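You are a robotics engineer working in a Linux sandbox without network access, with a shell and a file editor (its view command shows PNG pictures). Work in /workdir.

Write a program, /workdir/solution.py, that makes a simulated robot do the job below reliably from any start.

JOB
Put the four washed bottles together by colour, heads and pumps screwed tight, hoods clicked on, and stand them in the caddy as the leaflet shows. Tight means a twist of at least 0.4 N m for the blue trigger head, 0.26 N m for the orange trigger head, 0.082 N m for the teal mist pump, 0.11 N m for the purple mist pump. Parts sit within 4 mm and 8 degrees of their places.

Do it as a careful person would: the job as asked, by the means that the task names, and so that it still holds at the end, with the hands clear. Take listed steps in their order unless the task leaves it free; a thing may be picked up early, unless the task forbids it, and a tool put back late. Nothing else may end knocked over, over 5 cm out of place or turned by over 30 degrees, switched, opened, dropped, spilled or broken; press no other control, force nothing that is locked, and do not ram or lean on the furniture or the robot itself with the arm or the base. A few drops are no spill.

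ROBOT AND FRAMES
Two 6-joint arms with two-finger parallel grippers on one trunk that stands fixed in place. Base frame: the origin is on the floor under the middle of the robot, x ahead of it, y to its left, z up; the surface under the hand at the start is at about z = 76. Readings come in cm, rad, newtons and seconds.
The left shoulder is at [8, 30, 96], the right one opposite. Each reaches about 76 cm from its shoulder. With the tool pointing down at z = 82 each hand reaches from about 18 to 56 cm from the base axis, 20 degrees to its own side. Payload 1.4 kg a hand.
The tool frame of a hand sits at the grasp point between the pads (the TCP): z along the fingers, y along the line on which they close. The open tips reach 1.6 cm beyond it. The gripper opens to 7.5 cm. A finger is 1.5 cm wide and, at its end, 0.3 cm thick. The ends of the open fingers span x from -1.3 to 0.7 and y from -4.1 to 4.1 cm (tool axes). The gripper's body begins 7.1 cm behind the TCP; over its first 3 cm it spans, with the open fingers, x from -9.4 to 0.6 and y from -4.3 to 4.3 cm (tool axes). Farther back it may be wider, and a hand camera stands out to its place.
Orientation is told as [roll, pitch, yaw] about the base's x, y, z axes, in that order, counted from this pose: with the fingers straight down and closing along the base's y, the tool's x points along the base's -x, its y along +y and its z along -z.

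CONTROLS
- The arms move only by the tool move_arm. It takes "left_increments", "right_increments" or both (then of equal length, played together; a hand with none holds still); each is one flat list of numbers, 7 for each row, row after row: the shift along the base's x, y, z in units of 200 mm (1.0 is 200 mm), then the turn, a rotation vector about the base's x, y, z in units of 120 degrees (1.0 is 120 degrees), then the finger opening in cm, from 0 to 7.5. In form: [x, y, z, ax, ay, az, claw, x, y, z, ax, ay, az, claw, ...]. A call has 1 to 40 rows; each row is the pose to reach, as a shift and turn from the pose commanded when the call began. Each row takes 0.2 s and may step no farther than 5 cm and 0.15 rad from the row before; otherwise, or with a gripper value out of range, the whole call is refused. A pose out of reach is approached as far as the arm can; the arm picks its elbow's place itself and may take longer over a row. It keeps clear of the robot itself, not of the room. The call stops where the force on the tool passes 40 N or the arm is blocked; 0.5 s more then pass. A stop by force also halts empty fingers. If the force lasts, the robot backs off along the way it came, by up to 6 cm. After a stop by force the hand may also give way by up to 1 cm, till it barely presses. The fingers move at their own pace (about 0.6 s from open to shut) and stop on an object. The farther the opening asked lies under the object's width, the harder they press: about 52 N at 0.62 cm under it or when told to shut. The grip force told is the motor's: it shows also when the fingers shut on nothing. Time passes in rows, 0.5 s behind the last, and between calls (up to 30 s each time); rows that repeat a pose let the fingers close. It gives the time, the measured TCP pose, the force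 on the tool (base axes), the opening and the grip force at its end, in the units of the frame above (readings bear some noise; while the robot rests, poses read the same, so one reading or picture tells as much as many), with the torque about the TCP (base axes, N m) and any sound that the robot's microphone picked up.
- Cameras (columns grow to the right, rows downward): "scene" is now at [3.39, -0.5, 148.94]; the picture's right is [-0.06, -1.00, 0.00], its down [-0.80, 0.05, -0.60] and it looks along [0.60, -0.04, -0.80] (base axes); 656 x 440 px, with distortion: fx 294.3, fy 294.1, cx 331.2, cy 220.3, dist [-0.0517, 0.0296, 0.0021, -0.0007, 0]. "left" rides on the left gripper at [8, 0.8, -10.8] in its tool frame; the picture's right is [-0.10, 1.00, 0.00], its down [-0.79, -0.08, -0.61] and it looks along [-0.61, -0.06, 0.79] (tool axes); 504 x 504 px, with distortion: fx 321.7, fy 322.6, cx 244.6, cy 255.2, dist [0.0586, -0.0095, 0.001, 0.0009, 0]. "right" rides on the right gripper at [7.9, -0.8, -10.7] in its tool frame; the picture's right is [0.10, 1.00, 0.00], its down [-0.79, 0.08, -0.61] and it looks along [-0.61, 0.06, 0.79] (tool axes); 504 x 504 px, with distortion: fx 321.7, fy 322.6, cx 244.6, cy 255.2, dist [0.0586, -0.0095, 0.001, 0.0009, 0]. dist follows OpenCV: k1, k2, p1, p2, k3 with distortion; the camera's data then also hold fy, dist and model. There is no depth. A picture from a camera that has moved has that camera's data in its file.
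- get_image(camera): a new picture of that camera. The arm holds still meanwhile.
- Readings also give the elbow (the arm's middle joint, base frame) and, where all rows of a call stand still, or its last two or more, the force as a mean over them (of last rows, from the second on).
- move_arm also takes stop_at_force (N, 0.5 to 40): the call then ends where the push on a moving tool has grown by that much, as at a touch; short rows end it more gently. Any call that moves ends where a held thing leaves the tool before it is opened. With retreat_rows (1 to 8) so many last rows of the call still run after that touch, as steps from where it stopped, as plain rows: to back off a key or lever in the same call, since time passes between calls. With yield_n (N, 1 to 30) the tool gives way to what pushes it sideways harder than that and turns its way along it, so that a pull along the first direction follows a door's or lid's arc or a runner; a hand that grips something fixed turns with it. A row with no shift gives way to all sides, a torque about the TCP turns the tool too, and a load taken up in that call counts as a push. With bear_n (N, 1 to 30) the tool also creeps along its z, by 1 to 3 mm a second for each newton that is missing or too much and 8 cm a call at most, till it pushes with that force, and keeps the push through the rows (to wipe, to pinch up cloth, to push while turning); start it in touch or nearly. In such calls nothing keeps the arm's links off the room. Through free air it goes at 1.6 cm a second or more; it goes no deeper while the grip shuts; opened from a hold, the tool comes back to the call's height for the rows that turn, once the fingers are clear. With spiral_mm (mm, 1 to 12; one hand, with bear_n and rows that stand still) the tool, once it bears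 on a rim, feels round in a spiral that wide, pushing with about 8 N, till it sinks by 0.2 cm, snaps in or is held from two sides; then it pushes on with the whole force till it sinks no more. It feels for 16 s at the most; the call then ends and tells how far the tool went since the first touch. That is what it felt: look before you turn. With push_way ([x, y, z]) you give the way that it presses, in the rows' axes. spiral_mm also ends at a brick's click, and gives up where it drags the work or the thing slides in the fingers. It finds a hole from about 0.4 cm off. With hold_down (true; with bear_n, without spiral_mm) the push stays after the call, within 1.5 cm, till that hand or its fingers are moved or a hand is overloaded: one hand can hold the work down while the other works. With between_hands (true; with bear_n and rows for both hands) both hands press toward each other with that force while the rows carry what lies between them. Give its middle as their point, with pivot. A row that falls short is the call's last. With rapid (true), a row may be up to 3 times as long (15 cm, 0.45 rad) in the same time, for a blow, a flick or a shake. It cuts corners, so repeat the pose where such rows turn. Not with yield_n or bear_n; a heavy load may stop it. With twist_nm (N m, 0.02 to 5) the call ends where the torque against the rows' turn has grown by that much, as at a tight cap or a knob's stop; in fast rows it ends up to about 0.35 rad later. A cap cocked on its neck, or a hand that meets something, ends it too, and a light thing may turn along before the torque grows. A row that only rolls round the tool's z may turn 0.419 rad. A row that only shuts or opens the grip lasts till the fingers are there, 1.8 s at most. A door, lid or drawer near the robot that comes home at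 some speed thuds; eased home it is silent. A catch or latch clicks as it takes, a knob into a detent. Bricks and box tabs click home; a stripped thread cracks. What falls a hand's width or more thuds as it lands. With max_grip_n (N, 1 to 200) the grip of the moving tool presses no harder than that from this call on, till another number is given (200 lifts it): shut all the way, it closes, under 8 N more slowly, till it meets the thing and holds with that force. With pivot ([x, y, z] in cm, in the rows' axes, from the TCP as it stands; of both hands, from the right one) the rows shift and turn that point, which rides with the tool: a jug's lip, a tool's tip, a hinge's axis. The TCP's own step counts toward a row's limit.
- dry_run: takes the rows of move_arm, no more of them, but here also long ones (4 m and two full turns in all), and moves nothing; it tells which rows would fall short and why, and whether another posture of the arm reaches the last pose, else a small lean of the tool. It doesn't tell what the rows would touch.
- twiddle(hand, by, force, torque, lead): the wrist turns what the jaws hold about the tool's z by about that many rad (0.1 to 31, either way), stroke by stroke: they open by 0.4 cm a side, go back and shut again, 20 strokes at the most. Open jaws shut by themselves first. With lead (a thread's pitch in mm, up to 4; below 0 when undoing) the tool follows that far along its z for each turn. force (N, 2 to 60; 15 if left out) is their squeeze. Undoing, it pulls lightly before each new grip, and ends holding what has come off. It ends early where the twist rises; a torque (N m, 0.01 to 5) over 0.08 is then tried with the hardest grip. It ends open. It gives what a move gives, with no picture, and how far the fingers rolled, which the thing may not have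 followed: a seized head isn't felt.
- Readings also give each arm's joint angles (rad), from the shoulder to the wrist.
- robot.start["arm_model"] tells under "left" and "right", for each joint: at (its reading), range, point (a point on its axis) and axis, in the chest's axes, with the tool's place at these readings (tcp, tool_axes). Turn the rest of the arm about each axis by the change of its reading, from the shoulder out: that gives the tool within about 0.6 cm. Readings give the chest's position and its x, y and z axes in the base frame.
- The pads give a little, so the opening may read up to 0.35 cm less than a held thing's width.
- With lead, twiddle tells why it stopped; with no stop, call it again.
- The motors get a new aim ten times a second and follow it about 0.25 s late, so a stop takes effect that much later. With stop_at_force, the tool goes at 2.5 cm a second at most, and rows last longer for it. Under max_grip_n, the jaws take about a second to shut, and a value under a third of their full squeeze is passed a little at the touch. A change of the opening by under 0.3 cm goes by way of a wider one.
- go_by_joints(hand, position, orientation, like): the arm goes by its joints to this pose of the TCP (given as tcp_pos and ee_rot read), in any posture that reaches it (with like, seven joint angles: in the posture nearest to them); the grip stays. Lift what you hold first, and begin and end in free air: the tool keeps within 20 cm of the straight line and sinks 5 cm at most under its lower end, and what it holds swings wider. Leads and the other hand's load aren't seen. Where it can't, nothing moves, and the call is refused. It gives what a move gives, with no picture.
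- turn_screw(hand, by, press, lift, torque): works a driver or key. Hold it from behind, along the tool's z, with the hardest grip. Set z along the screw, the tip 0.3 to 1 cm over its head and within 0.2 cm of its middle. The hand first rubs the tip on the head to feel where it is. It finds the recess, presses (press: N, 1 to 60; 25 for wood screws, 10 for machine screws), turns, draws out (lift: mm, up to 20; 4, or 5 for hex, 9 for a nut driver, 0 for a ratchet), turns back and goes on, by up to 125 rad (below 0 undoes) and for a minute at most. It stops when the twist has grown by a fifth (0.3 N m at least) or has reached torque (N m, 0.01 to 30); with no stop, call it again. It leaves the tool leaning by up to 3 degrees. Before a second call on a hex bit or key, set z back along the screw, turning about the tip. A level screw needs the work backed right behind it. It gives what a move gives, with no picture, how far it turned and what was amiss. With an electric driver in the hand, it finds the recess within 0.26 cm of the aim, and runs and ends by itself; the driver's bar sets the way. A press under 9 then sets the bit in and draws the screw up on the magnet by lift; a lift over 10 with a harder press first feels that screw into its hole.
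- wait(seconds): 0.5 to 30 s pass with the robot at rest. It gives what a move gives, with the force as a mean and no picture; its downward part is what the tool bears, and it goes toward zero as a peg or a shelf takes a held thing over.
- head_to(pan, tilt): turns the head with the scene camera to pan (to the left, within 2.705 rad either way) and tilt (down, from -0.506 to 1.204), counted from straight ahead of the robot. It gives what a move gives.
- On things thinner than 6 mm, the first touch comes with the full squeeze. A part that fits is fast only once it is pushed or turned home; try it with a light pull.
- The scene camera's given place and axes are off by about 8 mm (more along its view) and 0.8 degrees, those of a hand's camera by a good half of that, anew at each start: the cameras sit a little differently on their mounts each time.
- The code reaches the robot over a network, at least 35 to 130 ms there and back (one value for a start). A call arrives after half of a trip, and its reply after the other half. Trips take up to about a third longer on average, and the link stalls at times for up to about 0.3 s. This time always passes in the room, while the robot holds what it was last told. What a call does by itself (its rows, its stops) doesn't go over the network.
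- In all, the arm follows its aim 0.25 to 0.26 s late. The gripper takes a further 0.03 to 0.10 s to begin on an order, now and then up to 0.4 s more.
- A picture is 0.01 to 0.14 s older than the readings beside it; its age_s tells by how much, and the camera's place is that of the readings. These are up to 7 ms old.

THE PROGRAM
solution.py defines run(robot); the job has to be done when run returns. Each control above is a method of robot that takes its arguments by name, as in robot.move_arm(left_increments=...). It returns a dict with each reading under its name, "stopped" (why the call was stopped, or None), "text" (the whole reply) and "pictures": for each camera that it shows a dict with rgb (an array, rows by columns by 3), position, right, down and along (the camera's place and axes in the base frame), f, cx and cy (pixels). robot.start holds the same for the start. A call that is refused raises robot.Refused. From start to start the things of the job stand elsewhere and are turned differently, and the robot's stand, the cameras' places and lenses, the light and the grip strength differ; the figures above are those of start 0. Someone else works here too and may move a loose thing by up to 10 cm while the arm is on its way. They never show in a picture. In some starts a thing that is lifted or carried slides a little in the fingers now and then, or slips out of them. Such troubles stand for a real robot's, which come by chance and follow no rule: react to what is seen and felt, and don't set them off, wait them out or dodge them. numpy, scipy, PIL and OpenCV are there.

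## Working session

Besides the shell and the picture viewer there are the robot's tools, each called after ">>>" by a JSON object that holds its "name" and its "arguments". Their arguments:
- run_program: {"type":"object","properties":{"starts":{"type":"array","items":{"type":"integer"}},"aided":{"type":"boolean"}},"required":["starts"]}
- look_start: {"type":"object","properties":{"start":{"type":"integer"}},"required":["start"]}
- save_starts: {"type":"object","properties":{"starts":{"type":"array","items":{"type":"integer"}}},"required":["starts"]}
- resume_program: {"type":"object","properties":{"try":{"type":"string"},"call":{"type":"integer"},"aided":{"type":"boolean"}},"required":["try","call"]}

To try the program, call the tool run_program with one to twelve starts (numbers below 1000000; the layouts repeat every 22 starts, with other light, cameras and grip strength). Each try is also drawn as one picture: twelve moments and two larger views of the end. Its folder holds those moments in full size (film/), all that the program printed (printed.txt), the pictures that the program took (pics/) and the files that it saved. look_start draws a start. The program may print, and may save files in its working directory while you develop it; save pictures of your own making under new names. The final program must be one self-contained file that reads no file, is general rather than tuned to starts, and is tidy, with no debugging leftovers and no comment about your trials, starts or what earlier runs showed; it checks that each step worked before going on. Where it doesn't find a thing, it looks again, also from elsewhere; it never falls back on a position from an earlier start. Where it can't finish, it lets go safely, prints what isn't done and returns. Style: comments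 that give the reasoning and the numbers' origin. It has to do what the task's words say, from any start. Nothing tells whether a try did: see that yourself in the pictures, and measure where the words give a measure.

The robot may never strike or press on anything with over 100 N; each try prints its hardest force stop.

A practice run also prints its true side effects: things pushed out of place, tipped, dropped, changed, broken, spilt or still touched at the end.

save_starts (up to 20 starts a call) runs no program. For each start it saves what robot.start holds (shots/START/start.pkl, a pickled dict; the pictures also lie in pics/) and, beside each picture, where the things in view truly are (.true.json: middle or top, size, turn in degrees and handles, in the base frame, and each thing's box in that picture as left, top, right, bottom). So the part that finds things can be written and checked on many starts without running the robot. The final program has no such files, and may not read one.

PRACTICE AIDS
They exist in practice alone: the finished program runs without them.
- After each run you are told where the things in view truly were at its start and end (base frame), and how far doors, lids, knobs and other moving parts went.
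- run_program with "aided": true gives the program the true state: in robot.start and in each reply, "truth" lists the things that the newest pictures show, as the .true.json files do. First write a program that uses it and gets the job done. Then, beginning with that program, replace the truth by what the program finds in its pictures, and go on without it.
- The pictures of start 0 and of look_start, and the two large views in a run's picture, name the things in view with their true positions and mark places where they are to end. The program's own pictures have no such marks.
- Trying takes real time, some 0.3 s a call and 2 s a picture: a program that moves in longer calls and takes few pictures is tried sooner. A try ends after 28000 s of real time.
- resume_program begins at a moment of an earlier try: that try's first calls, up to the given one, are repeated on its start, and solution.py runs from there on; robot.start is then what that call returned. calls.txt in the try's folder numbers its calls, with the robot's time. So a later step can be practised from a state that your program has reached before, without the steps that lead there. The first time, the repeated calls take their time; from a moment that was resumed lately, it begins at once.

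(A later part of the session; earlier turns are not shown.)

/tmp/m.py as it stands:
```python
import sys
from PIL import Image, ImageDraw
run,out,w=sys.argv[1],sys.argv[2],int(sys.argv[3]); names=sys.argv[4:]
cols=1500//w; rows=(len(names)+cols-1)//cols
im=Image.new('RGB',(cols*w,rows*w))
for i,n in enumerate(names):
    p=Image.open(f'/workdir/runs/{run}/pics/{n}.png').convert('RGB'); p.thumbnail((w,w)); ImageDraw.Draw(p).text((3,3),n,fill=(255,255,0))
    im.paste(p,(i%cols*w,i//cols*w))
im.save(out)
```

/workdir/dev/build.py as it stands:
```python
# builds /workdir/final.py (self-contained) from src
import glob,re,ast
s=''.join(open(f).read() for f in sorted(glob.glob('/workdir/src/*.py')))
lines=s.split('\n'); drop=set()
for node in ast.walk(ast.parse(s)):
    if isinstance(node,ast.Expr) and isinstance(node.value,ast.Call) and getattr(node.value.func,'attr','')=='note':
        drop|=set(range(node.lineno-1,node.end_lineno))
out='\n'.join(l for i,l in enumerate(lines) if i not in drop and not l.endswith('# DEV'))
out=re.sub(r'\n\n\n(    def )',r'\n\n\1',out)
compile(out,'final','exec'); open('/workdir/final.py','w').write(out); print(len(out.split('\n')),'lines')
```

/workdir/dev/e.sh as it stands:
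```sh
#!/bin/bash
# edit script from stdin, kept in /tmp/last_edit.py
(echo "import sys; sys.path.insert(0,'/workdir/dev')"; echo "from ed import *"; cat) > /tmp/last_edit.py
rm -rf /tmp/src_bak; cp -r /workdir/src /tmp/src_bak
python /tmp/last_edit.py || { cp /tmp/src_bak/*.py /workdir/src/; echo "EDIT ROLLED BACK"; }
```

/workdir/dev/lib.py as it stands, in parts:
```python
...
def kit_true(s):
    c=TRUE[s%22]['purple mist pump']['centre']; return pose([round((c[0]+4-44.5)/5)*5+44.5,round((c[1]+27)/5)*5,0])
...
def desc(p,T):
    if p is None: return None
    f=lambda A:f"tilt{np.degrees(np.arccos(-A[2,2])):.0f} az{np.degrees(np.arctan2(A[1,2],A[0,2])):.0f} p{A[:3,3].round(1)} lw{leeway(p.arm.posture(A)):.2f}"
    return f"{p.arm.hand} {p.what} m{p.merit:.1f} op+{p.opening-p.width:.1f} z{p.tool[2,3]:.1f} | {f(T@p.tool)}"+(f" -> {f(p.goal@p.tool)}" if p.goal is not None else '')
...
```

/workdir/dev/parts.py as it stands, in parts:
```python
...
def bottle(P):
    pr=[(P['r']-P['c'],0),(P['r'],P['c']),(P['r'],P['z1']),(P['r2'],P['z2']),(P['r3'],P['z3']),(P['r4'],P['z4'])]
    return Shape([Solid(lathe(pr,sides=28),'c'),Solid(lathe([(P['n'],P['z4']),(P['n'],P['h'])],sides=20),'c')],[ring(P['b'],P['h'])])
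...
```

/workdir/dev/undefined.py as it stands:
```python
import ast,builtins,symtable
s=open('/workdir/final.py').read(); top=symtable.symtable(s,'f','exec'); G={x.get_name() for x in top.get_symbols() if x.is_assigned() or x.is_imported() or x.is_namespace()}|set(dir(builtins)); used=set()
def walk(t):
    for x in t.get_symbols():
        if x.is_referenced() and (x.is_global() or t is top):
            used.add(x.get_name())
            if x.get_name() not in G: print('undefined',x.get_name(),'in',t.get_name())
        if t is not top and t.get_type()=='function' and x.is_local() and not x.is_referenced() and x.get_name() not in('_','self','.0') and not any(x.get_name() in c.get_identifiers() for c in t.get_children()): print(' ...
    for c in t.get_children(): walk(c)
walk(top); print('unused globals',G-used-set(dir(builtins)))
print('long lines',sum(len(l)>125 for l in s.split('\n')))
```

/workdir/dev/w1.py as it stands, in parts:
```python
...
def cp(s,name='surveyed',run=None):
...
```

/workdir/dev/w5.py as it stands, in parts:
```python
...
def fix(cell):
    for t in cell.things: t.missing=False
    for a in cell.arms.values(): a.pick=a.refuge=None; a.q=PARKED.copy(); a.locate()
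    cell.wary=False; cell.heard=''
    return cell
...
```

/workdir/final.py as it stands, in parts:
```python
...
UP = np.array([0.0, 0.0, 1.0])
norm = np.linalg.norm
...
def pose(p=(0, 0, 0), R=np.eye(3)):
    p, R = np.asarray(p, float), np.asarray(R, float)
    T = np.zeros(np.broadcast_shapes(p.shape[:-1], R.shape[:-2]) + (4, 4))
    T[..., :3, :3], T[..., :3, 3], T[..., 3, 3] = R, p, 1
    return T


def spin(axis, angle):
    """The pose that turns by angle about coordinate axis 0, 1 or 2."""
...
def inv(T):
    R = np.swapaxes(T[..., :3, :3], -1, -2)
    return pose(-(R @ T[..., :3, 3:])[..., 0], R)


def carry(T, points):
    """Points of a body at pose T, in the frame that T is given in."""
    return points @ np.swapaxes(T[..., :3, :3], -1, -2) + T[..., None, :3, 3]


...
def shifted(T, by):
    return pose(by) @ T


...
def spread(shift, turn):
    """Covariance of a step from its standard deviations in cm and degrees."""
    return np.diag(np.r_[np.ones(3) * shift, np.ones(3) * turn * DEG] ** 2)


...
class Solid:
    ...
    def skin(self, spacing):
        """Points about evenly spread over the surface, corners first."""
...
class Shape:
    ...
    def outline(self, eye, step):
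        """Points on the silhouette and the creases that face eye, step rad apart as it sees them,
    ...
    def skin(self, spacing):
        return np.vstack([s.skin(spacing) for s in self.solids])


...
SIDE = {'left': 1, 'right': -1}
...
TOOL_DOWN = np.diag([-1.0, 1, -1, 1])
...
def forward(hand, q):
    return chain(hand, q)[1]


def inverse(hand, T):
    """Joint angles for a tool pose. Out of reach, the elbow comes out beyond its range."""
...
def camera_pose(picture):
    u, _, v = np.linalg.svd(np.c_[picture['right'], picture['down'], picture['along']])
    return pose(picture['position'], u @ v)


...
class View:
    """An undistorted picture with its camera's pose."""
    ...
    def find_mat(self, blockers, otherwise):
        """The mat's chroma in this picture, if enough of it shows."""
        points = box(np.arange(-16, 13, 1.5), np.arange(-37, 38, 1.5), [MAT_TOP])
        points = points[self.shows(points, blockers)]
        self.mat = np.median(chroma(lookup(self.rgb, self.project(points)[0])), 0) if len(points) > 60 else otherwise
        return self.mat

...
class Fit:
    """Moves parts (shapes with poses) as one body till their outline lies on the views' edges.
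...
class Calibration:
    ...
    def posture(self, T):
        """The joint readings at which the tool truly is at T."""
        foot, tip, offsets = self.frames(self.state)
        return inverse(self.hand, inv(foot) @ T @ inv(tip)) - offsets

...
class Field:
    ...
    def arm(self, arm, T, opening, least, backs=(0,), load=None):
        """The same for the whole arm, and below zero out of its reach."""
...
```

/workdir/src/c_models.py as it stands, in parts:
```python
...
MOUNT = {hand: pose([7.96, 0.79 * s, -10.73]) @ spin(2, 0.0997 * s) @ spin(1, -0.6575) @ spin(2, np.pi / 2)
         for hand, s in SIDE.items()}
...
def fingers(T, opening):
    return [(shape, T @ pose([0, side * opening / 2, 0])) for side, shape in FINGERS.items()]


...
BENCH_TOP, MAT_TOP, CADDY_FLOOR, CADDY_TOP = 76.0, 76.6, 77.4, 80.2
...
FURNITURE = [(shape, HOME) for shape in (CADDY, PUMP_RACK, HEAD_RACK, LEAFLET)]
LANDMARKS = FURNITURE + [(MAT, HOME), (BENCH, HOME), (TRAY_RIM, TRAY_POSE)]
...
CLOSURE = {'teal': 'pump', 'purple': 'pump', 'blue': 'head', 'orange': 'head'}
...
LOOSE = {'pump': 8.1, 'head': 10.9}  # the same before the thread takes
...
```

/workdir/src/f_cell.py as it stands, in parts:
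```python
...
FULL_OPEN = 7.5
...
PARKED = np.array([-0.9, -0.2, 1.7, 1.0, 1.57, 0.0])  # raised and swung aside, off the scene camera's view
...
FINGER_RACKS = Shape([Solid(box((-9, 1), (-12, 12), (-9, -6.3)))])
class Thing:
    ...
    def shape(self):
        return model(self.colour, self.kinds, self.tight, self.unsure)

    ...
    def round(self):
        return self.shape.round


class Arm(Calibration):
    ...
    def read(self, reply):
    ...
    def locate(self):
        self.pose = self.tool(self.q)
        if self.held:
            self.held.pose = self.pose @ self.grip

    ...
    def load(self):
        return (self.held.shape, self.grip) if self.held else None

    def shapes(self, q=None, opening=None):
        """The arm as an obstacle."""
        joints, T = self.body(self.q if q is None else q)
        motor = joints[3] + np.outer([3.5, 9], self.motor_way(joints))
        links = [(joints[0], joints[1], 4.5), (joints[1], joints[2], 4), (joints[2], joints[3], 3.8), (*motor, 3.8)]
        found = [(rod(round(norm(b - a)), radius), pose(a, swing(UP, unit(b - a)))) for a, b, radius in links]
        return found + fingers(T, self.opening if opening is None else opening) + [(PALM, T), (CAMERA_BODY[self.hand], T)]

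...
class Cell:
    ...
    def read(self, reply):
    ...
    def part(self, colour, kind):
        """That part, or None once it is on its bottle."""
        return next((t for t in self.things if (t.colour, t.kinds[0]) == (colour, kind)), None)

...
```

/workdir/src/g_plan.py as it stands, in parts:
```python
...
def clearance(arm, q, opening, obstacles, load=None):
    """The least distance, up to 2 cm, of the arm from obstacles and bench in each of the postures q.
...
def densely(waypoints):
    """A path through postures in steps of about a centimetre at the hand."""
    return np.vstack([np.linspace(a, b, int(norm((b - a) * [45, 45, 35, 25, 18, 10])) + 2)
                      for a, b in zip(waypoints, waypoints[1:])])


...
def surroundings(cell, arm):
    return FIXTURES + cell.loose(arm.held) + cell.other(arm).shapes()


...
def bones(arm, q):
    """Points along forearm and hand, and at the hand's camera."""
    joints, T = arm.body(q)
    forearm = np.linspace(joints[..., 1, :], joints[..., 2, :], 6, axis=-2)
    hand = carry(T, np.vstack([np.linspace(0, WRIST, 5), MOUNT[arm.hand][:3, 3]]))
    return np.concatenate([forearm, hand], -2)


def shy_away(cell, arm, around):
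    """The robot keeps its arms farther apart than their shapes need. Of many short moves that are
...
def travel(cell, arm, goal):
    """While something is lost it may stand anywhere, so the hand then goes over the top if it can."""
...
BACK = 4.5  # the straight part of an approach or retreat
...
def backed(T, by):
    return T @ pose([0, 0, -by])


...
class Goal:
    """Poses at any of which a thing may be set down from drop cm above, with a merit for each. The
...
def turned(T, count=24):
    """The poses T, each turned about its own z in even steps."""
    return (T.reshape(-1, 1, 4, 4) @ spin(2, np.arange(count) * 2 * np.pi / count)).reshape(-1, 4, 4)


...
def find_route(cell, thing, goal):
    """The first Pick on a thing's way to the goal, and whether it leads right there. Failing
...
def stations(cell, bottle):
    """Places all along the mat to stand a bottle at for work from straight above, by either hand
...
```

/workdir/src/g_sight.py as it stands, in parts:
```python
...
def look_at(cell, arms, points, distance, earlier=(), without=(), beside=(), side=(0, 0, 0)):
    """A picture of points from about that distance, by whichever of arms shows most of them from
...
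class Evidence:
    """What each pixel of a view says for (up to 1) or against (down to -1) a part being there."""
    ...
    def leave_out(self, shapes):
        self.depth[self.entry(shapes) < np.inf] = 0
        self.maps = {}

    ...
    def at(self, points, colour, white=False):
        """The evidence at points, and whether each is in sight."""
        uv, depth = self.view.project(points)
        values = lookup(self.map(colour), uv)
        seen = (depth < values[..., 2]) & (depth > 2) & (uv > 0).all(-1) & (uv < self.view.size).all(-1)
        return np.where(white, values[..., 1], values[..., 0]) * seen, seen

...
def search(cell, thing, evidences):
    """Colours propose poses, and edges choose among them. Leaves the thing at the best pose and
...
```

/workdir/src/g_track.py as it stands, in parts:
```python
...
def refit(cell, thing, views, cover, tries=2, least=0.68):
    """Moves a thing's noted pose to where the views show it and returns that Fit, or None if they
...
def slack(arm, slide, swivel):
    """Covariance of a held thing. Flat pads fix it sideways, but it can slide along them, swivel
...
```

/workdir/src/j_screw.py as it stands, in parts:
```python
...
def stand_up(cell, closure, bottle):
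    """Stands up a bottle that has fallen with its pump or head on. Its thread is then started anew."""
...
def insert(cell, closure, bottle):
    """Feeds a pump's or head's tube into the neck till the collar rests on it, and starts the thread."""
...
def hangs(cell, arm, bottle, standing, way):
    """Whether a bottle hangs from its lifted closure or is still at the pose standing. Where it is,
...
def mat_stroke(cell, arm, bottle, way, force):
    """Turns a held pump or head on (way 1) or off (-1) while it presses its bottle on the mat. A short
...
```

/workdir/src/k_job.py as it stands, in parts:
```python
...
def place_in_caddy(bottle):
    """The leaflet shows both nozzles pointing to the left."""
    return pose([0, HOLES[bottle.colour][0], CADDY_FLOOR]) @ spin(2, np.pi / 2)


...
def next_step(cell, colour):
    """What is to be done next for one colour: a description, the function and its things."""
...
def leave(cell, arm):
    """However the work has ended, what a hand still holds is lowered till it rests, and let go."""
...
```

```bash
cd /workdir/dev; cat > /tmp/t1.py <<'E'
import sys; sys.path.insert(0,'/workdir/dev')
from w5 import *
def setq(a,q): a.q=np.array(q,float); a.locate()
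def fresh(s):
    cell=fix(cp(s)[0])
    for t in cell.things: t.unsure=False
    K=kit_true(s); cell.arms={h:Arm(h,inv(K)) for h in SIDE}; cell.read(cell.reply)
    for a in cell.arms.values(): setq(a,PARKED); a.parked=True; a.opening=3.0
    def follow(arm,path,speed=1,**o): setq(arm,path[-1]); arm.parked=False
    cell.follow=follow
    return cell
def mind(cell):
    l,r=cell.arms.values(); return norm(bones(l,l.q)[:,None]-bones(r,r.q),axis=2).min()
# 140
cell=fresh(8); l,r=cell.arms.values()
setq(l,[1.06,.21,1.69,.57,2.0,.15]); T=forward('right',np.array([.51,.52,1.57,1.01,1.56,-1.75])); setq(r,inverse('right',shifted(T,-1.4*UP)))
l.parked=r.parked=False; l.opening=7.5; r.opening=2.3
print('bones gap',mind(cell),'model gap',clearance(l,l.q[None],l.opening,r.shapes()))
q0=l.q.copy(); path=densely([q0,PARKED])
print('along the way',[round(float(norm(bones(l,q)[:,None]-bones(r,r.q),axis=2).min()),1) for q in path[:24:2]])
for k in range(3):
    t=time.time(); p=l.pose[:3,3].copy(); shy_away(cell,l,(l.opening,surroundings(cell,l),l.load))
    path=densely([l.q,PARKED])
    print('after',(l.pose[:3,3]-p).round(1),mind(cell).round(1),'least on way',min(round(float(norm(bones(l,q)[:,None]-bones(r,r.q),axis=2).min()),1) for q in path),f'{time.time()-t:.1f}s')
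# travel with a robot that refuses to bring the arms nearer than at first
setq(l,q0); limit=mind(cell)-0.3
def follow(arm,path,speed=1,**o):
    for q in path:
        if norm(bones(arm,q)[:,None]-bones(r,r.q),axis=2).min()<limit:
            cell.reply={'text':'would meet the other arm'}; print('  stopped'); return 'out of reach'
        setq(arm,q)
cell.follow=follow; travel(cell,l,PARKED); print('parked',abs(l.q-PARKED).max())
# 146
cell=fresh(14); l,r=cell.arms.values(); K=kit_true(14)
b,h=cell.part('blue','body'),cell.part('blue','head')
for c in ('teal','purple'):
    for k in ('pump','hood'): cell.things.remove(cell.part(c,k))
    x=cell.part(c,'body'); x.kinds=('body','pump','hood'); x.tight=True; x.pose=place_in_caddy(x)
b.pose=pose(at(inv(K),[36.9,-29,MAT_TOP])); setq(r,[.38,-.03,1.77,1.34,2.03,-1.78]); r.opening=1.7; r.parked=False
hp=shifted(b.pose,(LOOSE['head']+11.5)*UP)@spin(2,np.arctan2(*(-r.pose[:2,0])[::-1])+np.pi); r.held=h; r.grip=inv(r.pose)@hp; r.locate()
print('grip',at(inv(hp),r.pose[:3,3]))
goal=shifted(r.pose,-11.5*UP)
low=carry(h.pose,h.shape.skin(1.2)); points=np.vstack([low, low[low[:,2]<low[:,2].min()+5]*[1,1,0]+(low[:,2].min()-2)*UP])
beside=[p for T in (r.pose,goal,backed(goal,BACK)) for p in r.shapes(r.posture(T),FULL_OPEN)]
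class D: robot=[]
cell.hand_view=lambda a:D
for far in (23,23,23,33,33,33):
    setq(l,PARKED); t=time.time(); v=look_at(cell,[l],points,far,[],[h,b],beside)
    print(far,bool(v),at(K,(l.pose@l.mount)[:3,3]).round(1),norm((l.pose@l.mount)[:3,3]-points.mean(0)).round(1),mind(cell).round(1),f'{time.time()-t:.1f}s')
E
cat > /tmp/t2.py <<'E'
import sys; sys.path.insert(0,'/workdir/dev')
exec(open('/tmp/t1.py').read().split('# 140')[0])
from PIL import Image
def view(cell,s,n,opening):
    R=f'/workdir/runs/037_start{s}/pics/'; d=json.load(open(R+n+'.json')); d['rgb']=np.array(Image.open(R+n+'.png').convert('RGB'))
    v=View(d,inv(kit_true(s))@camera_pose(d)); cam=n.split('_')[1]
    if cam!='scene':
        tool=inv(MOUNT[cam]); v.robot=[(x,T,.4) for x,T in fingers(tool,opening)+[(FINGER_RACKS,tool)]]
    piv=at(v.pose,inv(MOUNT[cam])[:3,3]) if cam!='scene' else v.pose[:3,3]
    for cov,n_ in ((spread(1.2,3) if cam!='scene' else spread(.8,.8),8),(spread(.3,.7),1)):
        fit=max((Fit([v],LANDMARKS,piv,cov,[]) for _ in range(n_)),key=lambda f:f.support)
        if fit.support>.55 and fit.count>50: v.pose=inv(fit.move)@v.pose
    print(n,'kit',fit.count,round(fit.support,2))
    v.find_mat([(x,T,.3) for x,T in FURNITURE],np.float32([.16,-.29,4.3])); return v
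for s,colour,sets in ((138,'blue',[[('1238_scene',0),('1240_left',3),('1242_left',3)],[('1190_scene',0),('1192_left',3),('1194_left',3)]]),(137,'orange',[[('1265_scene',0),('1267_right',3),('1269_right',3)],[('863_scene',0),('868_right',4),('872_right',4)]])):
  for names in sets:
    cell=fresh(s%22); K=kit_true(s)
    cell.things=[t for t in cell.things if t.colour==colour]; b,h=cell.part(colour,'body'),cell.part(colour,'head')
    for t in (b,h): t.pose,t.missing=None,True
    views=[view(cell,s,*n) for n in names]; ev=[Evidence(v,[]) for v in views]
    cell.note=lambda *a: print('   ',*a[1:]) if a[0]=='text' else None
    for t in (b,h):
        t0=time.time(); ok=search(cell,t,ev); t.missing=not ok
        print(t,ok,None if t.pose is None else at(K,t.middle).round(1),f'{time.time()-t0:.1f}s')
        if ok:
            for e in ev: e.leave_out([(t.shape,t.pose,.25)])
    if not b.missing and not h.missing:
        T=inv(b.pose)@h.pose; print('rel',T[:3,3],T[2,2],'step:',next_step(cell,colour)[0])
        def restation(cell,bottle):
            poses,_,stays=stations(cell,bottle); goal=Goal(turned(poses[0]),3)
            for k in range(4):
                p,direct=find_route(cell,bottle,goal); print('   route',direct,p and desc(p,bottle.pose))
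                if not p: return
                bottle.pose=p.goal
                if direct: return
        stand_up(cell,h,b); print('then:',next_step(cell,colour)[0],next_step(cell,colour)[1].__name__)
E
(timeout 200 python /tmp/t1.py > /tmp/t1.out 2>&1 &) ; timeout 240 python /tmp/t2.py; cat /tmp/t1.out
```

```text
1238_scene kit 708 0.76
1240_left kit 270 0.65
1242_left kit 159 0.56
Traceback (most recent call last):
  File "/tmp/t2.py", line 20, in <module>
    views=[view(cell,s,*n) for n in names]; ev=[Evidence(v,[]) for v in views]
                                                ~~~~~~~~^^^^^^
  File "/workdir/src/g_sight.py", line 97, in __init__
    self.leave_out([(s, view.pose @ T, grow + 0.1) for s, T, grow in view.robot] + [(s, T, 0.25) for s, T in known])
    ~~~~~~~~~~~~~~^^^^^^^^^^^^^^^^^^^^^^^^^^^^^^^^^^^^^^^^^^^^^^^^^^^^^^^^^^^^^^^^^^^^^^^^^^^^^^^^^^^^^^^^^^^^^^^^^^
  File "/workdir/src/g_sight.py", line 111, in leave_out
    self.depth[self.entry(shapes) < np.inf] = 0
               ~~~~~~~~~~^^^^^^^^
  File "/workdir/src/g_sight.py", line 108, in entry
    return np.min([s.entry(T, self.eye, self.rays, grow) for s, T, grow in shapes], 0)
           ~~~~~~^^^^^^^^^^^^^^^^^^^^^^^^^^^^^^^^^^^^^^^^^^^^^^^^^^^^^^^^^^^^^^^^^^^^^
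    return _wrapreduction(a, np.minimum, 'min', axis, None, out,
                          keepdims=keepdims, initial=initial, where=where)
    return ufunc.reduce(obj, axis, dtype, out, **passkwargs)
           ~~~~~~~~~~~~^^^^^^^^^^^^^^^^^^^^^^^^^^^^^^^^^^^^^
ValueError: zero-size array to reduction operation minimum which has no identity
```

```bash
cd /workdir/dev; sed -i "s/^    if cam!='scene':$/    cell.dress(v,cell.arms.values()) if cam=='scene' else 0\n    if cam!='scene':/" /tmp/t2.py; timeout 240 python /tmp/t2.py; cat /tmp/t1.out
```

```text
1238_scene kit 705 0.76
1240_left kit 270 0.65
1242_left kit 159 0.56
    blue body search 3 [0.17 0.16 0.  ]
blue body False [46.5 31.  79.1] 1.2s
    blue head search 3 [0.31 0.3  0.27]
blue head False [44.1 30.6 78.4] 2.2s
1190_scene kit 705 0.76
1192_left kit 187 0.84
1194_left kit 307 0.69
    blue body search 3 [0.66 0.55 0.4 ]
blue body False [47.7 27.  79.3] 1.0s
    blue head search 3 [0.31 0.29 0.29]
blue head False [42.9 28.3 79.2] 1.8s
1265_scene kit 803 0.93
1267_right kit 299 0.79
1269_right kit 105 0.76
    orange body search 3 [0.76 0.75 0.74]
orange body False [ 46.2 -70.   79.1] 1.3s
    orange head search 3 [0.38 0.34 0.33]
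orange head False [ 47.2 -65.5  78.5] 1.9s
863_scene kit 802 0.94
868_right kit 514 0.74
872_right kit 53 1.0
    orange body search 3 [0.71 0.66 0.34]
orange body False [ 44.1 -58.4  78.6] 1.1s
    orange head search 3 [0.39 0.38 0.35]
orange head False [ 46.2 -60.1  78.4] 1.9s
bones gap 10.634393370238078 model gap [1.6]
along the way [10.6, 10.5, 10.7, 11.2, 12.1, 13.2, 14.4, 15.8, 17.2, 18.7, 20.2, 21.7]
after [-6.4  5.1 -5.8] 19.9 least on way 19.1 0.2s
after [-6.1  5.9  1.9] 27.5 least on way 25.8 0.1s
after [-8.6  1.6 -2. ] 35.7 least on way 29.1 0.1s
parked 0.0
grip [ 0.56 -0.67  4.84]
23 False [ 17.1  45.3 111.5] 78.1 54.2 0.3s
23 False [ 17.1  45.3 111.5] 78.1 54.2 0.2s
23 False [ 17.1  45.3 111.5] 78.1 54.2 0.3s
33 True [ 38.    5.9 112. ] 37.1 15.0 0.3s
33 True [ 42.4   5.9 113.5] 37.9 17.2 0.3s
33 True [ 52.5   2.2 112. ] 36.9 19.2 0.3s
```

```bash
cd /workdir/dev; python - <<'E'
s=open('/tmp/t2.py').read()
a=s.index("for s,colour,sets in"); b=s.index("\n",a)
s=s[:a]+"for s,colour,sets in eval(sys.argv[1]):"+s[b:]
open('/tmp/t2.py','w').write(s)
E
(timeout 150 python /tmp/t2.py "[(138,'blue',[[('1192_left',3)],[('1194_left',3)],[('1175_left',3)],[('1177_left',3)],[('1240_left',3)],[('1244_left',3)],[('1238_scene',0)]])]" > /tmp/t2a.out 2>&1 &); timeout 150 python /tmp/t2.py "[(137,'orange',[[('1267_right',3)],[('1269_right',3)],[('868_right',4)],[('875_right',0)],[('896_right',0)],[('904_right',0)],[('1265_scene',0)]])]"; sleep 3; cat /tmp/t2a.out; python /tmp/m.py 037_start138 /tmp/a138.png 300 1175_left 1177_left 1192_left 1194_left 1202_left 1240_left 1242_left 1244_left 1251_left 1253_left
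```

```text
1267_right kit 298 0.81
    orange body search 1 [0.86 0.84 0.8 ]
orange body True [ 46.3 -70.   79. ] 0.8s
    orange head search 1 [ 0.38 -0.06 -0.06]
orange head False [ 51.2 -63.9  77.5] 0.9s
1269_right kit 107 0.72
    orange body search 1 [0.68 0.59 0.4 ]
orange body False [ 46.2 -70.3  78.3] 0.6s
    orange head search 1 [0.34 0.29 0.28]
orange head False [ 47.3 -67.   77.2] 1.0s
868_right kit 518 0.75
    orange body search 1 [0.76 0.68 0.62]
orange body False [ 47.2 -56.4  78.2] 0.5s
    orange head search 1 [0.63 0.51 0.48]
orange head False [ 44.1 -59.7  78.5] 1.1s
875_right kit 159 0.96
    orange body search 1 [0.81 0.69 0.38]
orange body True [ 44.3 -58.2  78.3] 0.5s
    orange head search 1 [ 0.91  0.28 -0.06]
orange head True [ 47.8 -65.   77.4] 0.4s
rel [ 0.02 -0.12 11.04] 0.9999789090881938 step: stand the orange bottle up
Traceback (most recent call last):
  File "/tmp/t2.py", line 37, in <module>
    stand_up(cell,h,b); print('then:',next_step(cell,colour)[0],next_step(cell,colour)[1].__name__)
    ~~~~~~~~^^^^^^^^^^
  File "/workdir/src/j_screw.py", line 36, in stand_up
    restation(cell, bottle)
    ~~~~~~~~~^^^^^^^^^^^^^^
  File "/workdir/src/h_hands.py", line 208, in restation
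    stand(cell, bottle, poses[min(int(stays), len(poses) - 1)])
    ~~~~~^^^^^^^^^^^^^^^^^^^^^^^^^^^^^^^^^^^^^^^^^^^^^^^^^^^^^^
  File "/workdir/src/h_hands.py", line 201, in stand
    put_down(cell, *fetch(cell, bottle, Goal(turned(station), 3)))
                    ~~~~~^^^^^^^^^^^^^^^^^^^^^^^^^^^^^^^^^^^^^^^^
  File "/workdir/src/h_hands.py", line 194, in fetch
    pick = advance(cell, thing, goal)
  File "/workdir/src/h_hands.py", line 177, in advance
    inspect(cell, thing)
    ~~~~~~~^^^^^^^^^^^^^
  File "/workdir/src/g_track.py", line 198, in inspect
    views += filter(None, [look_at(cell, cell.arms.values(), points, 19, views, [thing], side=side)])
                           ~~~~~~~^^^^^^^^^^^^^^^^^^^^^^^^^^^^^^^^^^^^^^^^^^^^^^^^^^^^^^^^^^^^^^^^^
  File "/workdir/src/g_sight.py", line 46, in look_at
    view = cell.hand_view(arm)
  File "/workdir/src/f_cell.py", line 235, in hand_view
    view = View(self.picture(arm.hand), arm.pose @ arm.mount)
                ~~~~~~~~~~~~^^^^^^^^^^
  File "/workdir/src/f_cell.py", line 229, in picture
    reply = self.robot.get_image(camera=camera)
            ^^^^^^^^^^^^^^^^^^^^
AttributeError: 'FakeRobot' object has no attribute 'get_image'
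```

View /tmp/a138.png

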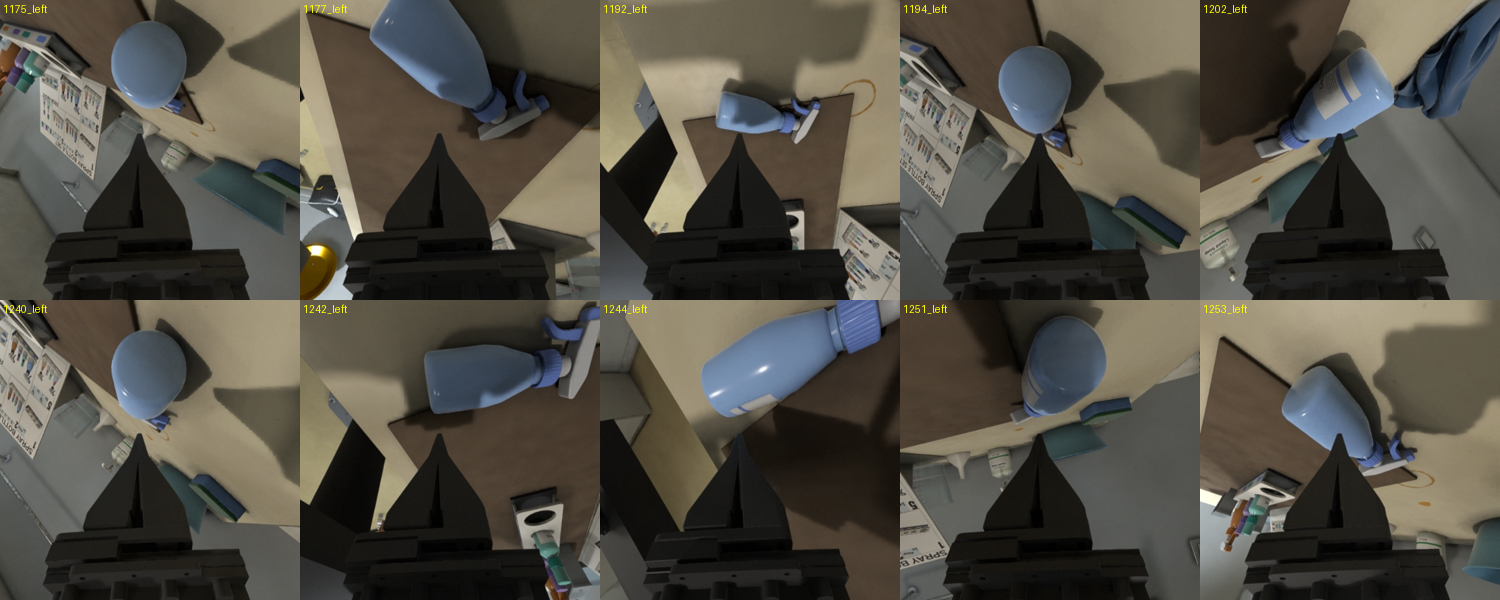

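```bash
cd /workdir/dev; cat /tmp/t2a.out | grep -v "^ *File\|^ *\^\|~~" | head -40; sed -i "s/^        stand_up(cell,h,b); print/        stand_up.__globals__['restation']=restation; stand_up(cell,h,b); print/" /tmp/t2.py; (timeout 150 python /tmp/t2.py "[(138,'blue',[[('1192_left',0)],[('1177_left',0)],[('1202_left',0)],[('1242_left',0)],[('1253_left',0)]])]" > /tmp/t2a.out 2>&1 &); timeout 150 python /tmp/t2.py "[(137,'orange',[[('875_right',0)],[('896_right',0)],[('904_right',0)],[('1267_right',4)],[('1271_right',4)],[('1273_right',4)]])]"; sleep 5; cat /tmp/t2a.out
```

```text
1192_left kit 187 0.84
    blue body search 1 [0.5  0.43 0.32]
blue body False [49.1 28.4 80.6] 0.8s
    blue head search 1 [0.76 0.65 0.51]
blue head False [43.4 32.4 90. ] 1.2s
1194_left kit 311 0.66
    blue body search 1 [0.94 0.37 0.33]
blue body True [45.6 28.5 79.8] 0.3s
    blue head search 1 [-0.06 -0.06 -0.06]
blue head False [51.1 25.7 78.2] 1.0s
1175_left kit 448 0.45
    blue body search 1 [0.31 0.27 0.21]
blue body False [54.8 21.6 79.3] 0.5s
    blue head search 1 [0.25 0.18 0.14]
blue head False [47.6 25.4 79.2] 0.7s
1177_left kit 260 0.78
    blue body search 1 [0.36 0.23 0.14]
blue body False [40.3 34.2 79.1] 0.5s
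    blue head search 1 [0.54 0.24 0.22]
blue head False [44.9 32.1 85.9] 1.0s
1240_left kit 270 0.64
    blue body search 1 [0.63 0.23 0.22]
blue body False [50.9 26.7 79.4] 0.4s
    blue head search 1 [0.26 0.22 0.21]
blue head False [41.6 32.5 79.5] 0.8s
1244_left kit 117 0.84
    blue body search 1 [0.36 0.25 0.23]
blue body False [48.1 33.9 78.6] 0.5s
    blue head search 1 [0.32 0.25 0.25]
blue head False [45.6 30.3 84.8] 1.0s
1238_scene kit 705 0.76
    blue body search 1 [0.36 0.24 0.  ]
blue body False [51.5 30.7 79.1] 0.5s
    blue head search 1 [0.69 0.62 0.5 ]
blue head False [40.5 28.6 83.7] 0.9s
875_right kit 159 0.96
    orange body search 1 [0.83 0.67 0.28]
orange body True [ 44.3 -58.1  78.3] 0.7s
    orange head search 1 [0.9  0.59 0.36]
orange head True [ 47.9 -65.   77.3] 0.5s
rel [-0.    0.19 11.06] 0.9999672435643918 step: stand the orange bottle up
   route False right body m16.7 op+1.4 z1.1 | tilt22 az-73 p[ -7.4 -49.   79. ] lw0.81 -> tilt27 az38 p[-11.5  20.7  79.4] lw0.42
   route True left body m6.7 op+1.4 z5.7 | tilt24 az-124 p[-7.9 23.6 79.6] lw0.50 -> tilt68 az-57 p[-13.7 -26.1  82.3] lw0.53
then: screw the orange head on start_thread
896_right kit 246 0.84
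    orange body search 1 [0.86 0.71 0.36]
orange body True [ 42.7 -61.   80.4] 0.5s
    orange head search 1 [ 0.26 -0.06 -0.06]
orange head False [ 47.1 -62.4  77.8] 0.9s
904_right kit 223 0.82
    orange body search 1 [0.8  0.58 0.33]
orange body True [ 42.3 -60.5  78.8] 0.5s
    orange head search 1 [0.88 0.87 0.35]
orange head True [ 48.6 -64.8  77.8] 0.8s
rel [ 0.03 -0.21 11.02] 0.9998563027946366 step: stand the orange bottle up
   route False right body m17.9 op+2.2 z3.8 | tilt8 az-115 p[ -9.  -54.4  78.9] lw0.43 -> tilt8 az75 p[-9.7  4.7 78.9] lw0.62
   route True left body m10.7 op+2.2 z5.7 | tilt31 az-89 p[-9.7  6.6 79.3] lw0.86 -> tilt59 az-67 p[-14.   30.8  82.3] lw0.37
then: screw the orange head on start_thread
1267_right kit 294 0.83
    orange body search 1 [0.83 0.83 0.34]
orange body True [ 46.2 -70.   79.1] 0.5s
    orange head search 1 [ 0.9   0.61 -0.06]
orange head True [ 51.1 -63.9  77.6] 0.4s
rel [-0.02  0.02 11.3 ] 0.9951286737675521 step: stand the orange bottle up
   route True right body m9.6 op+2.2 z6.2 | tilt51 az-111 p[ -3.1 -64.6  79.5] lw0.40 -> tilt54 az-61 p[-14.1 -22.4  82.8] lw0.47
then: screw the orange head on start_thread
1271_right kit 92 0.92
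    orange body search 1 [0.77 0.5  0.48]
orange body False [ 43.9 -70.5  79.4] 0.6s
    orange head search 1 [0.43 0.39 0.33]
orange head False [ 47.9 -68.9  79.1] 1.1s
1273_right kit 624 0.85
    orange body search 1 []
orange body False None 0.0s
    orange head search 1 []
orange head False None 0.0s
1192_left kit 203 0.82
    blue body search 1 [0.77 0.44 0.37]
blue body False [43.3 25.6 79.5] 0.6s
    blue head search 1 [0.76 0.76 0.5 ]
blue head False [52.2 24.8 78.3] 0.9s
1177_left kit 272 0.79
    blue body search 1 [0.75 0.34 0.22]
blue body False [41.5 31.4 80.6] 0.4s
    blue head search 1 [0.65 0.56 0.36]
blue head False [45.2 32.3 86. ] 0.9s
1202_left kit 142 0.66
    blue body search 1 [0.64 0.64 0.58]
blue body False [48.5 30.4 78.6] 0.4s
    blue head search 1 [0.41 0.36 0.32]
blue head False [44.  29.1 79.3] 0.7s
1242_left kit 168 0.56
    blue body search 1 [0.7  0.32 0.25]
blue body False [44.7 31.5 77.3] 0.4s
    blue head search 1 [0.82 0.4  0.37]
blue head True [51.8 29.2 75.8] 0.8s
1253_left kit 342 0.68
    blue body search 1 [0.61 0.28 0.26]
blue body False [46.  29.8 78.8] 0.4s
    blue head search 1 [0.88 0.73 0.56]
blue head True [44.8 29.3 77.9] 0.5s
```

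```bash
cd /workdir; bash dev/e.sh <<'E'
sub('g_sight','''def set_right_way_round(''','''def search_joined(cell, bottle, evidences):
    """A bottle that was lost along with its pump or head may have that on, which alters its outline."""
    closure, hint = cell.part(bottle.colour, CLOSURE[bottle.colour]), bottle.pose
    if bottle.kinds != ('body',) or not bottle.losses or not closure.missing:
        return False
    bottle.kinds += closure.kinds
    try:
        found = search(cell, bottle, evidences)
    finally:
        bottle.kinds = ('body',)
    bottle.pose = bottle.pose if found else hint
    return found


def set_right_way_round(''')
sub('g_sight',"                    if search(cell, thing, recent):","                    if search(cell, thing, recent) or search_joined(cell, thing, recent):")
E
cd dev; sed -i "s/ok=search(cell,t,ev);/t.losses=1; ok=search(cell,t,ev) or search_joined(cell,t,ev);/" /tmp/t2.py
cat > /tmp/t3.py <<'E'
import sys; sys.argv[1:]=['[]']
exec(open('/tmp/t2.py').read())
for n in ('614_right','624_right'):
    s=138; cell=fresh(s%22); K=kit_true(s); r=cell.arms['right']
    cell.things=[t for t in cell.things if t.colour=='blue']; b,h=cell.part('blue','body'),cell.part('blue','head')
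    v=view(cell,s,n,1.7); T=v.pose@inv(r.mount); setq(r,r.posture(T)); r.opening=1.7; r.force=np.zeros(3)
    cell.note=lambda *a: print('   ',*a[1:]) if a[0]=='text' else None
    cell.hand_view=lambda a:v; cell.follow=lambda *a,**k:None; cell.move=lambda *a,**k:None
    r.held=h; best=0
    for x in (-1.2,-.6,0,.6,1.2):
      for dz in (-.5,.3):
        h.pose=r.pose@pose([x,0,4.4+dz])@TOOL_DOWN; b.pose=shifted(h.pose,-40*UP)
        r.grip=inv(r.pose)@h.pose
        f=refit(cell,h,[v],slack(r,.6,6)+spread(.3,1),3,0.3)
        if f and f.support>best: best,g=f.support,inv(r.pose)@h.pose
    r.grip=g; r.locate(); print(n,'head',best,at(inv(g),[0,0,0]))
    standing=shifted(h.pose@pose(-LOOSE['head']*UP),-3*UP); b.pose=standing
    print('hangs',hangs(cell,r,b,standing,1))
    print('stroke',mat_stroke(cell,r,b,1,10),b.kinds,r.held)
    r.pick=type('P',(),dict(opening=3,width=1.76))(); cell.jaws=lambda *a:None
    leave(cell,r); print('left',r.held)
E
(timeout 150 python /tmp/t2.py "[(138,'blue',[[('1192_left',0)],[('1177_left',0)],[('1242_left',0)],[('1253_left',0)]])]" > /tmp/t2a.out 2>&1 &); timeout 100 python /tmp/t3.py; sleep 12; cat /tmp/t2a.out
```

```text
614_right kit 331 0.74
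614_right head 0.7814930015552101 [-0.25 -0.23  3.88]
    hanging, standing [np.float64(0.9626955475330927), np.float64(0.4676806083650191)]
hangs True
    hanging, standing [np.float64(0.9866666666666667), np.float64(0.9829683698296836)]
stroke True ('body', 'head') blue bottle
left None
624_right kit 604 0.71
624_right head 0.9185714285714285 [-0.18 -0.19  3.64]
    hanging, standing [np.float64(0.9850746268656715), np.float64(0.2957884427032322)]
hangs True
    hanging, standing [np.float64(0.9852941176470587), np.float64(0.9852941176470587)]
stroke True ('body', 'head') blue bottle
left None
```

```bash
cat /tmp/t2a.out | tail -40; cd /workdir; python dev/build.py; python dev/undefined.py; wc -l final.py final_037.py; diff final.py final_037.py | wc -l
```

```text
1192_left kit 203 0.82
    blue body search 1 [0.77 0.44 0.37]
    blue bottle search 1 [0.64 0.37 0.34]
blue body False [43.3 25.6 79.5] 1.5s
    blue head search 1 [0.75 0.34 0.34]
blue head False [52.2 24.8 78.3] 1.0s
1177_left kit 272 0.78
    blue body search 1 [0.3  0.27 0.26]
    blue bottle search 1 [0.22 0.18 0.11]
blue body False [42.  30.3 79.9] 0.9s
    blue head search 1 [0.37 0.32 0.21]
blue head False [44.9 31.5 84.8] 1.0s
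1242_left kit 183 0.57
    blue body search 1 [0.86 0.41 0.32]
blue body True [45.  30.3 78.6] 0.5s
    blue head search 1 [ 0.22 -0.06 -0.06]
blue head False [52.3 28.2 77.9] 1.0s
1253_left kit 343 0.68
    blue body search 1 [0.82 0.4  0.39]
blue body True [45.5 30.1 79. ] 0.5s
    blue head search 1 [ 0.9  -0.06 -0.06]
blue head True [53.1 27.5 77.8] 0.4s
rel [-0.26 -0.15 11.42] 0.996718932840367 step: stand the blue bottle up
   route False left body m19.0 op+1.9 z4.3 | tilt17 az-120 p[-5.5 40.5 78.9] lw0.46 -> tilt4 az-61 p[-8.7 31.9 79. ] lw0.87
   route True right body m7.9 op+0.6 z6.7 | tilt38 az98 p[-7.5 29.9 79.6] lw0.29 -> tilt56 az66 p[-13.8 -14.6  83.3] lw0.42
then: screw the blue head on start_thread
3425 lines
unused local centre lathe
unused local sides lathe
unused local half_width slab
unused local zs plate
unused local grow entry
unused local spacing skin
unused local side finger
unused local T fingers
unused local opening fingers
unused local unsure model
unused local z model
unused local hidden model
unused local shapes __init__
unused local parts trace
unused local without loose
unused local stops follow
unused local base find_kit
unused local side probes
unused local elbow limb_clearance
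unused local handles __init__
unused local opening room
unused local width room
unused local name genexpr
unused local grow in_the_way
unused local count first_guesses
unused local colour find_missing
unused local planned draw_out
unused local k __init__
unused local start way_out
unused globals {'finger', 'run'}
long lines 12
  3424 final.py
  3323 final_037.py
  6747 total
182
```

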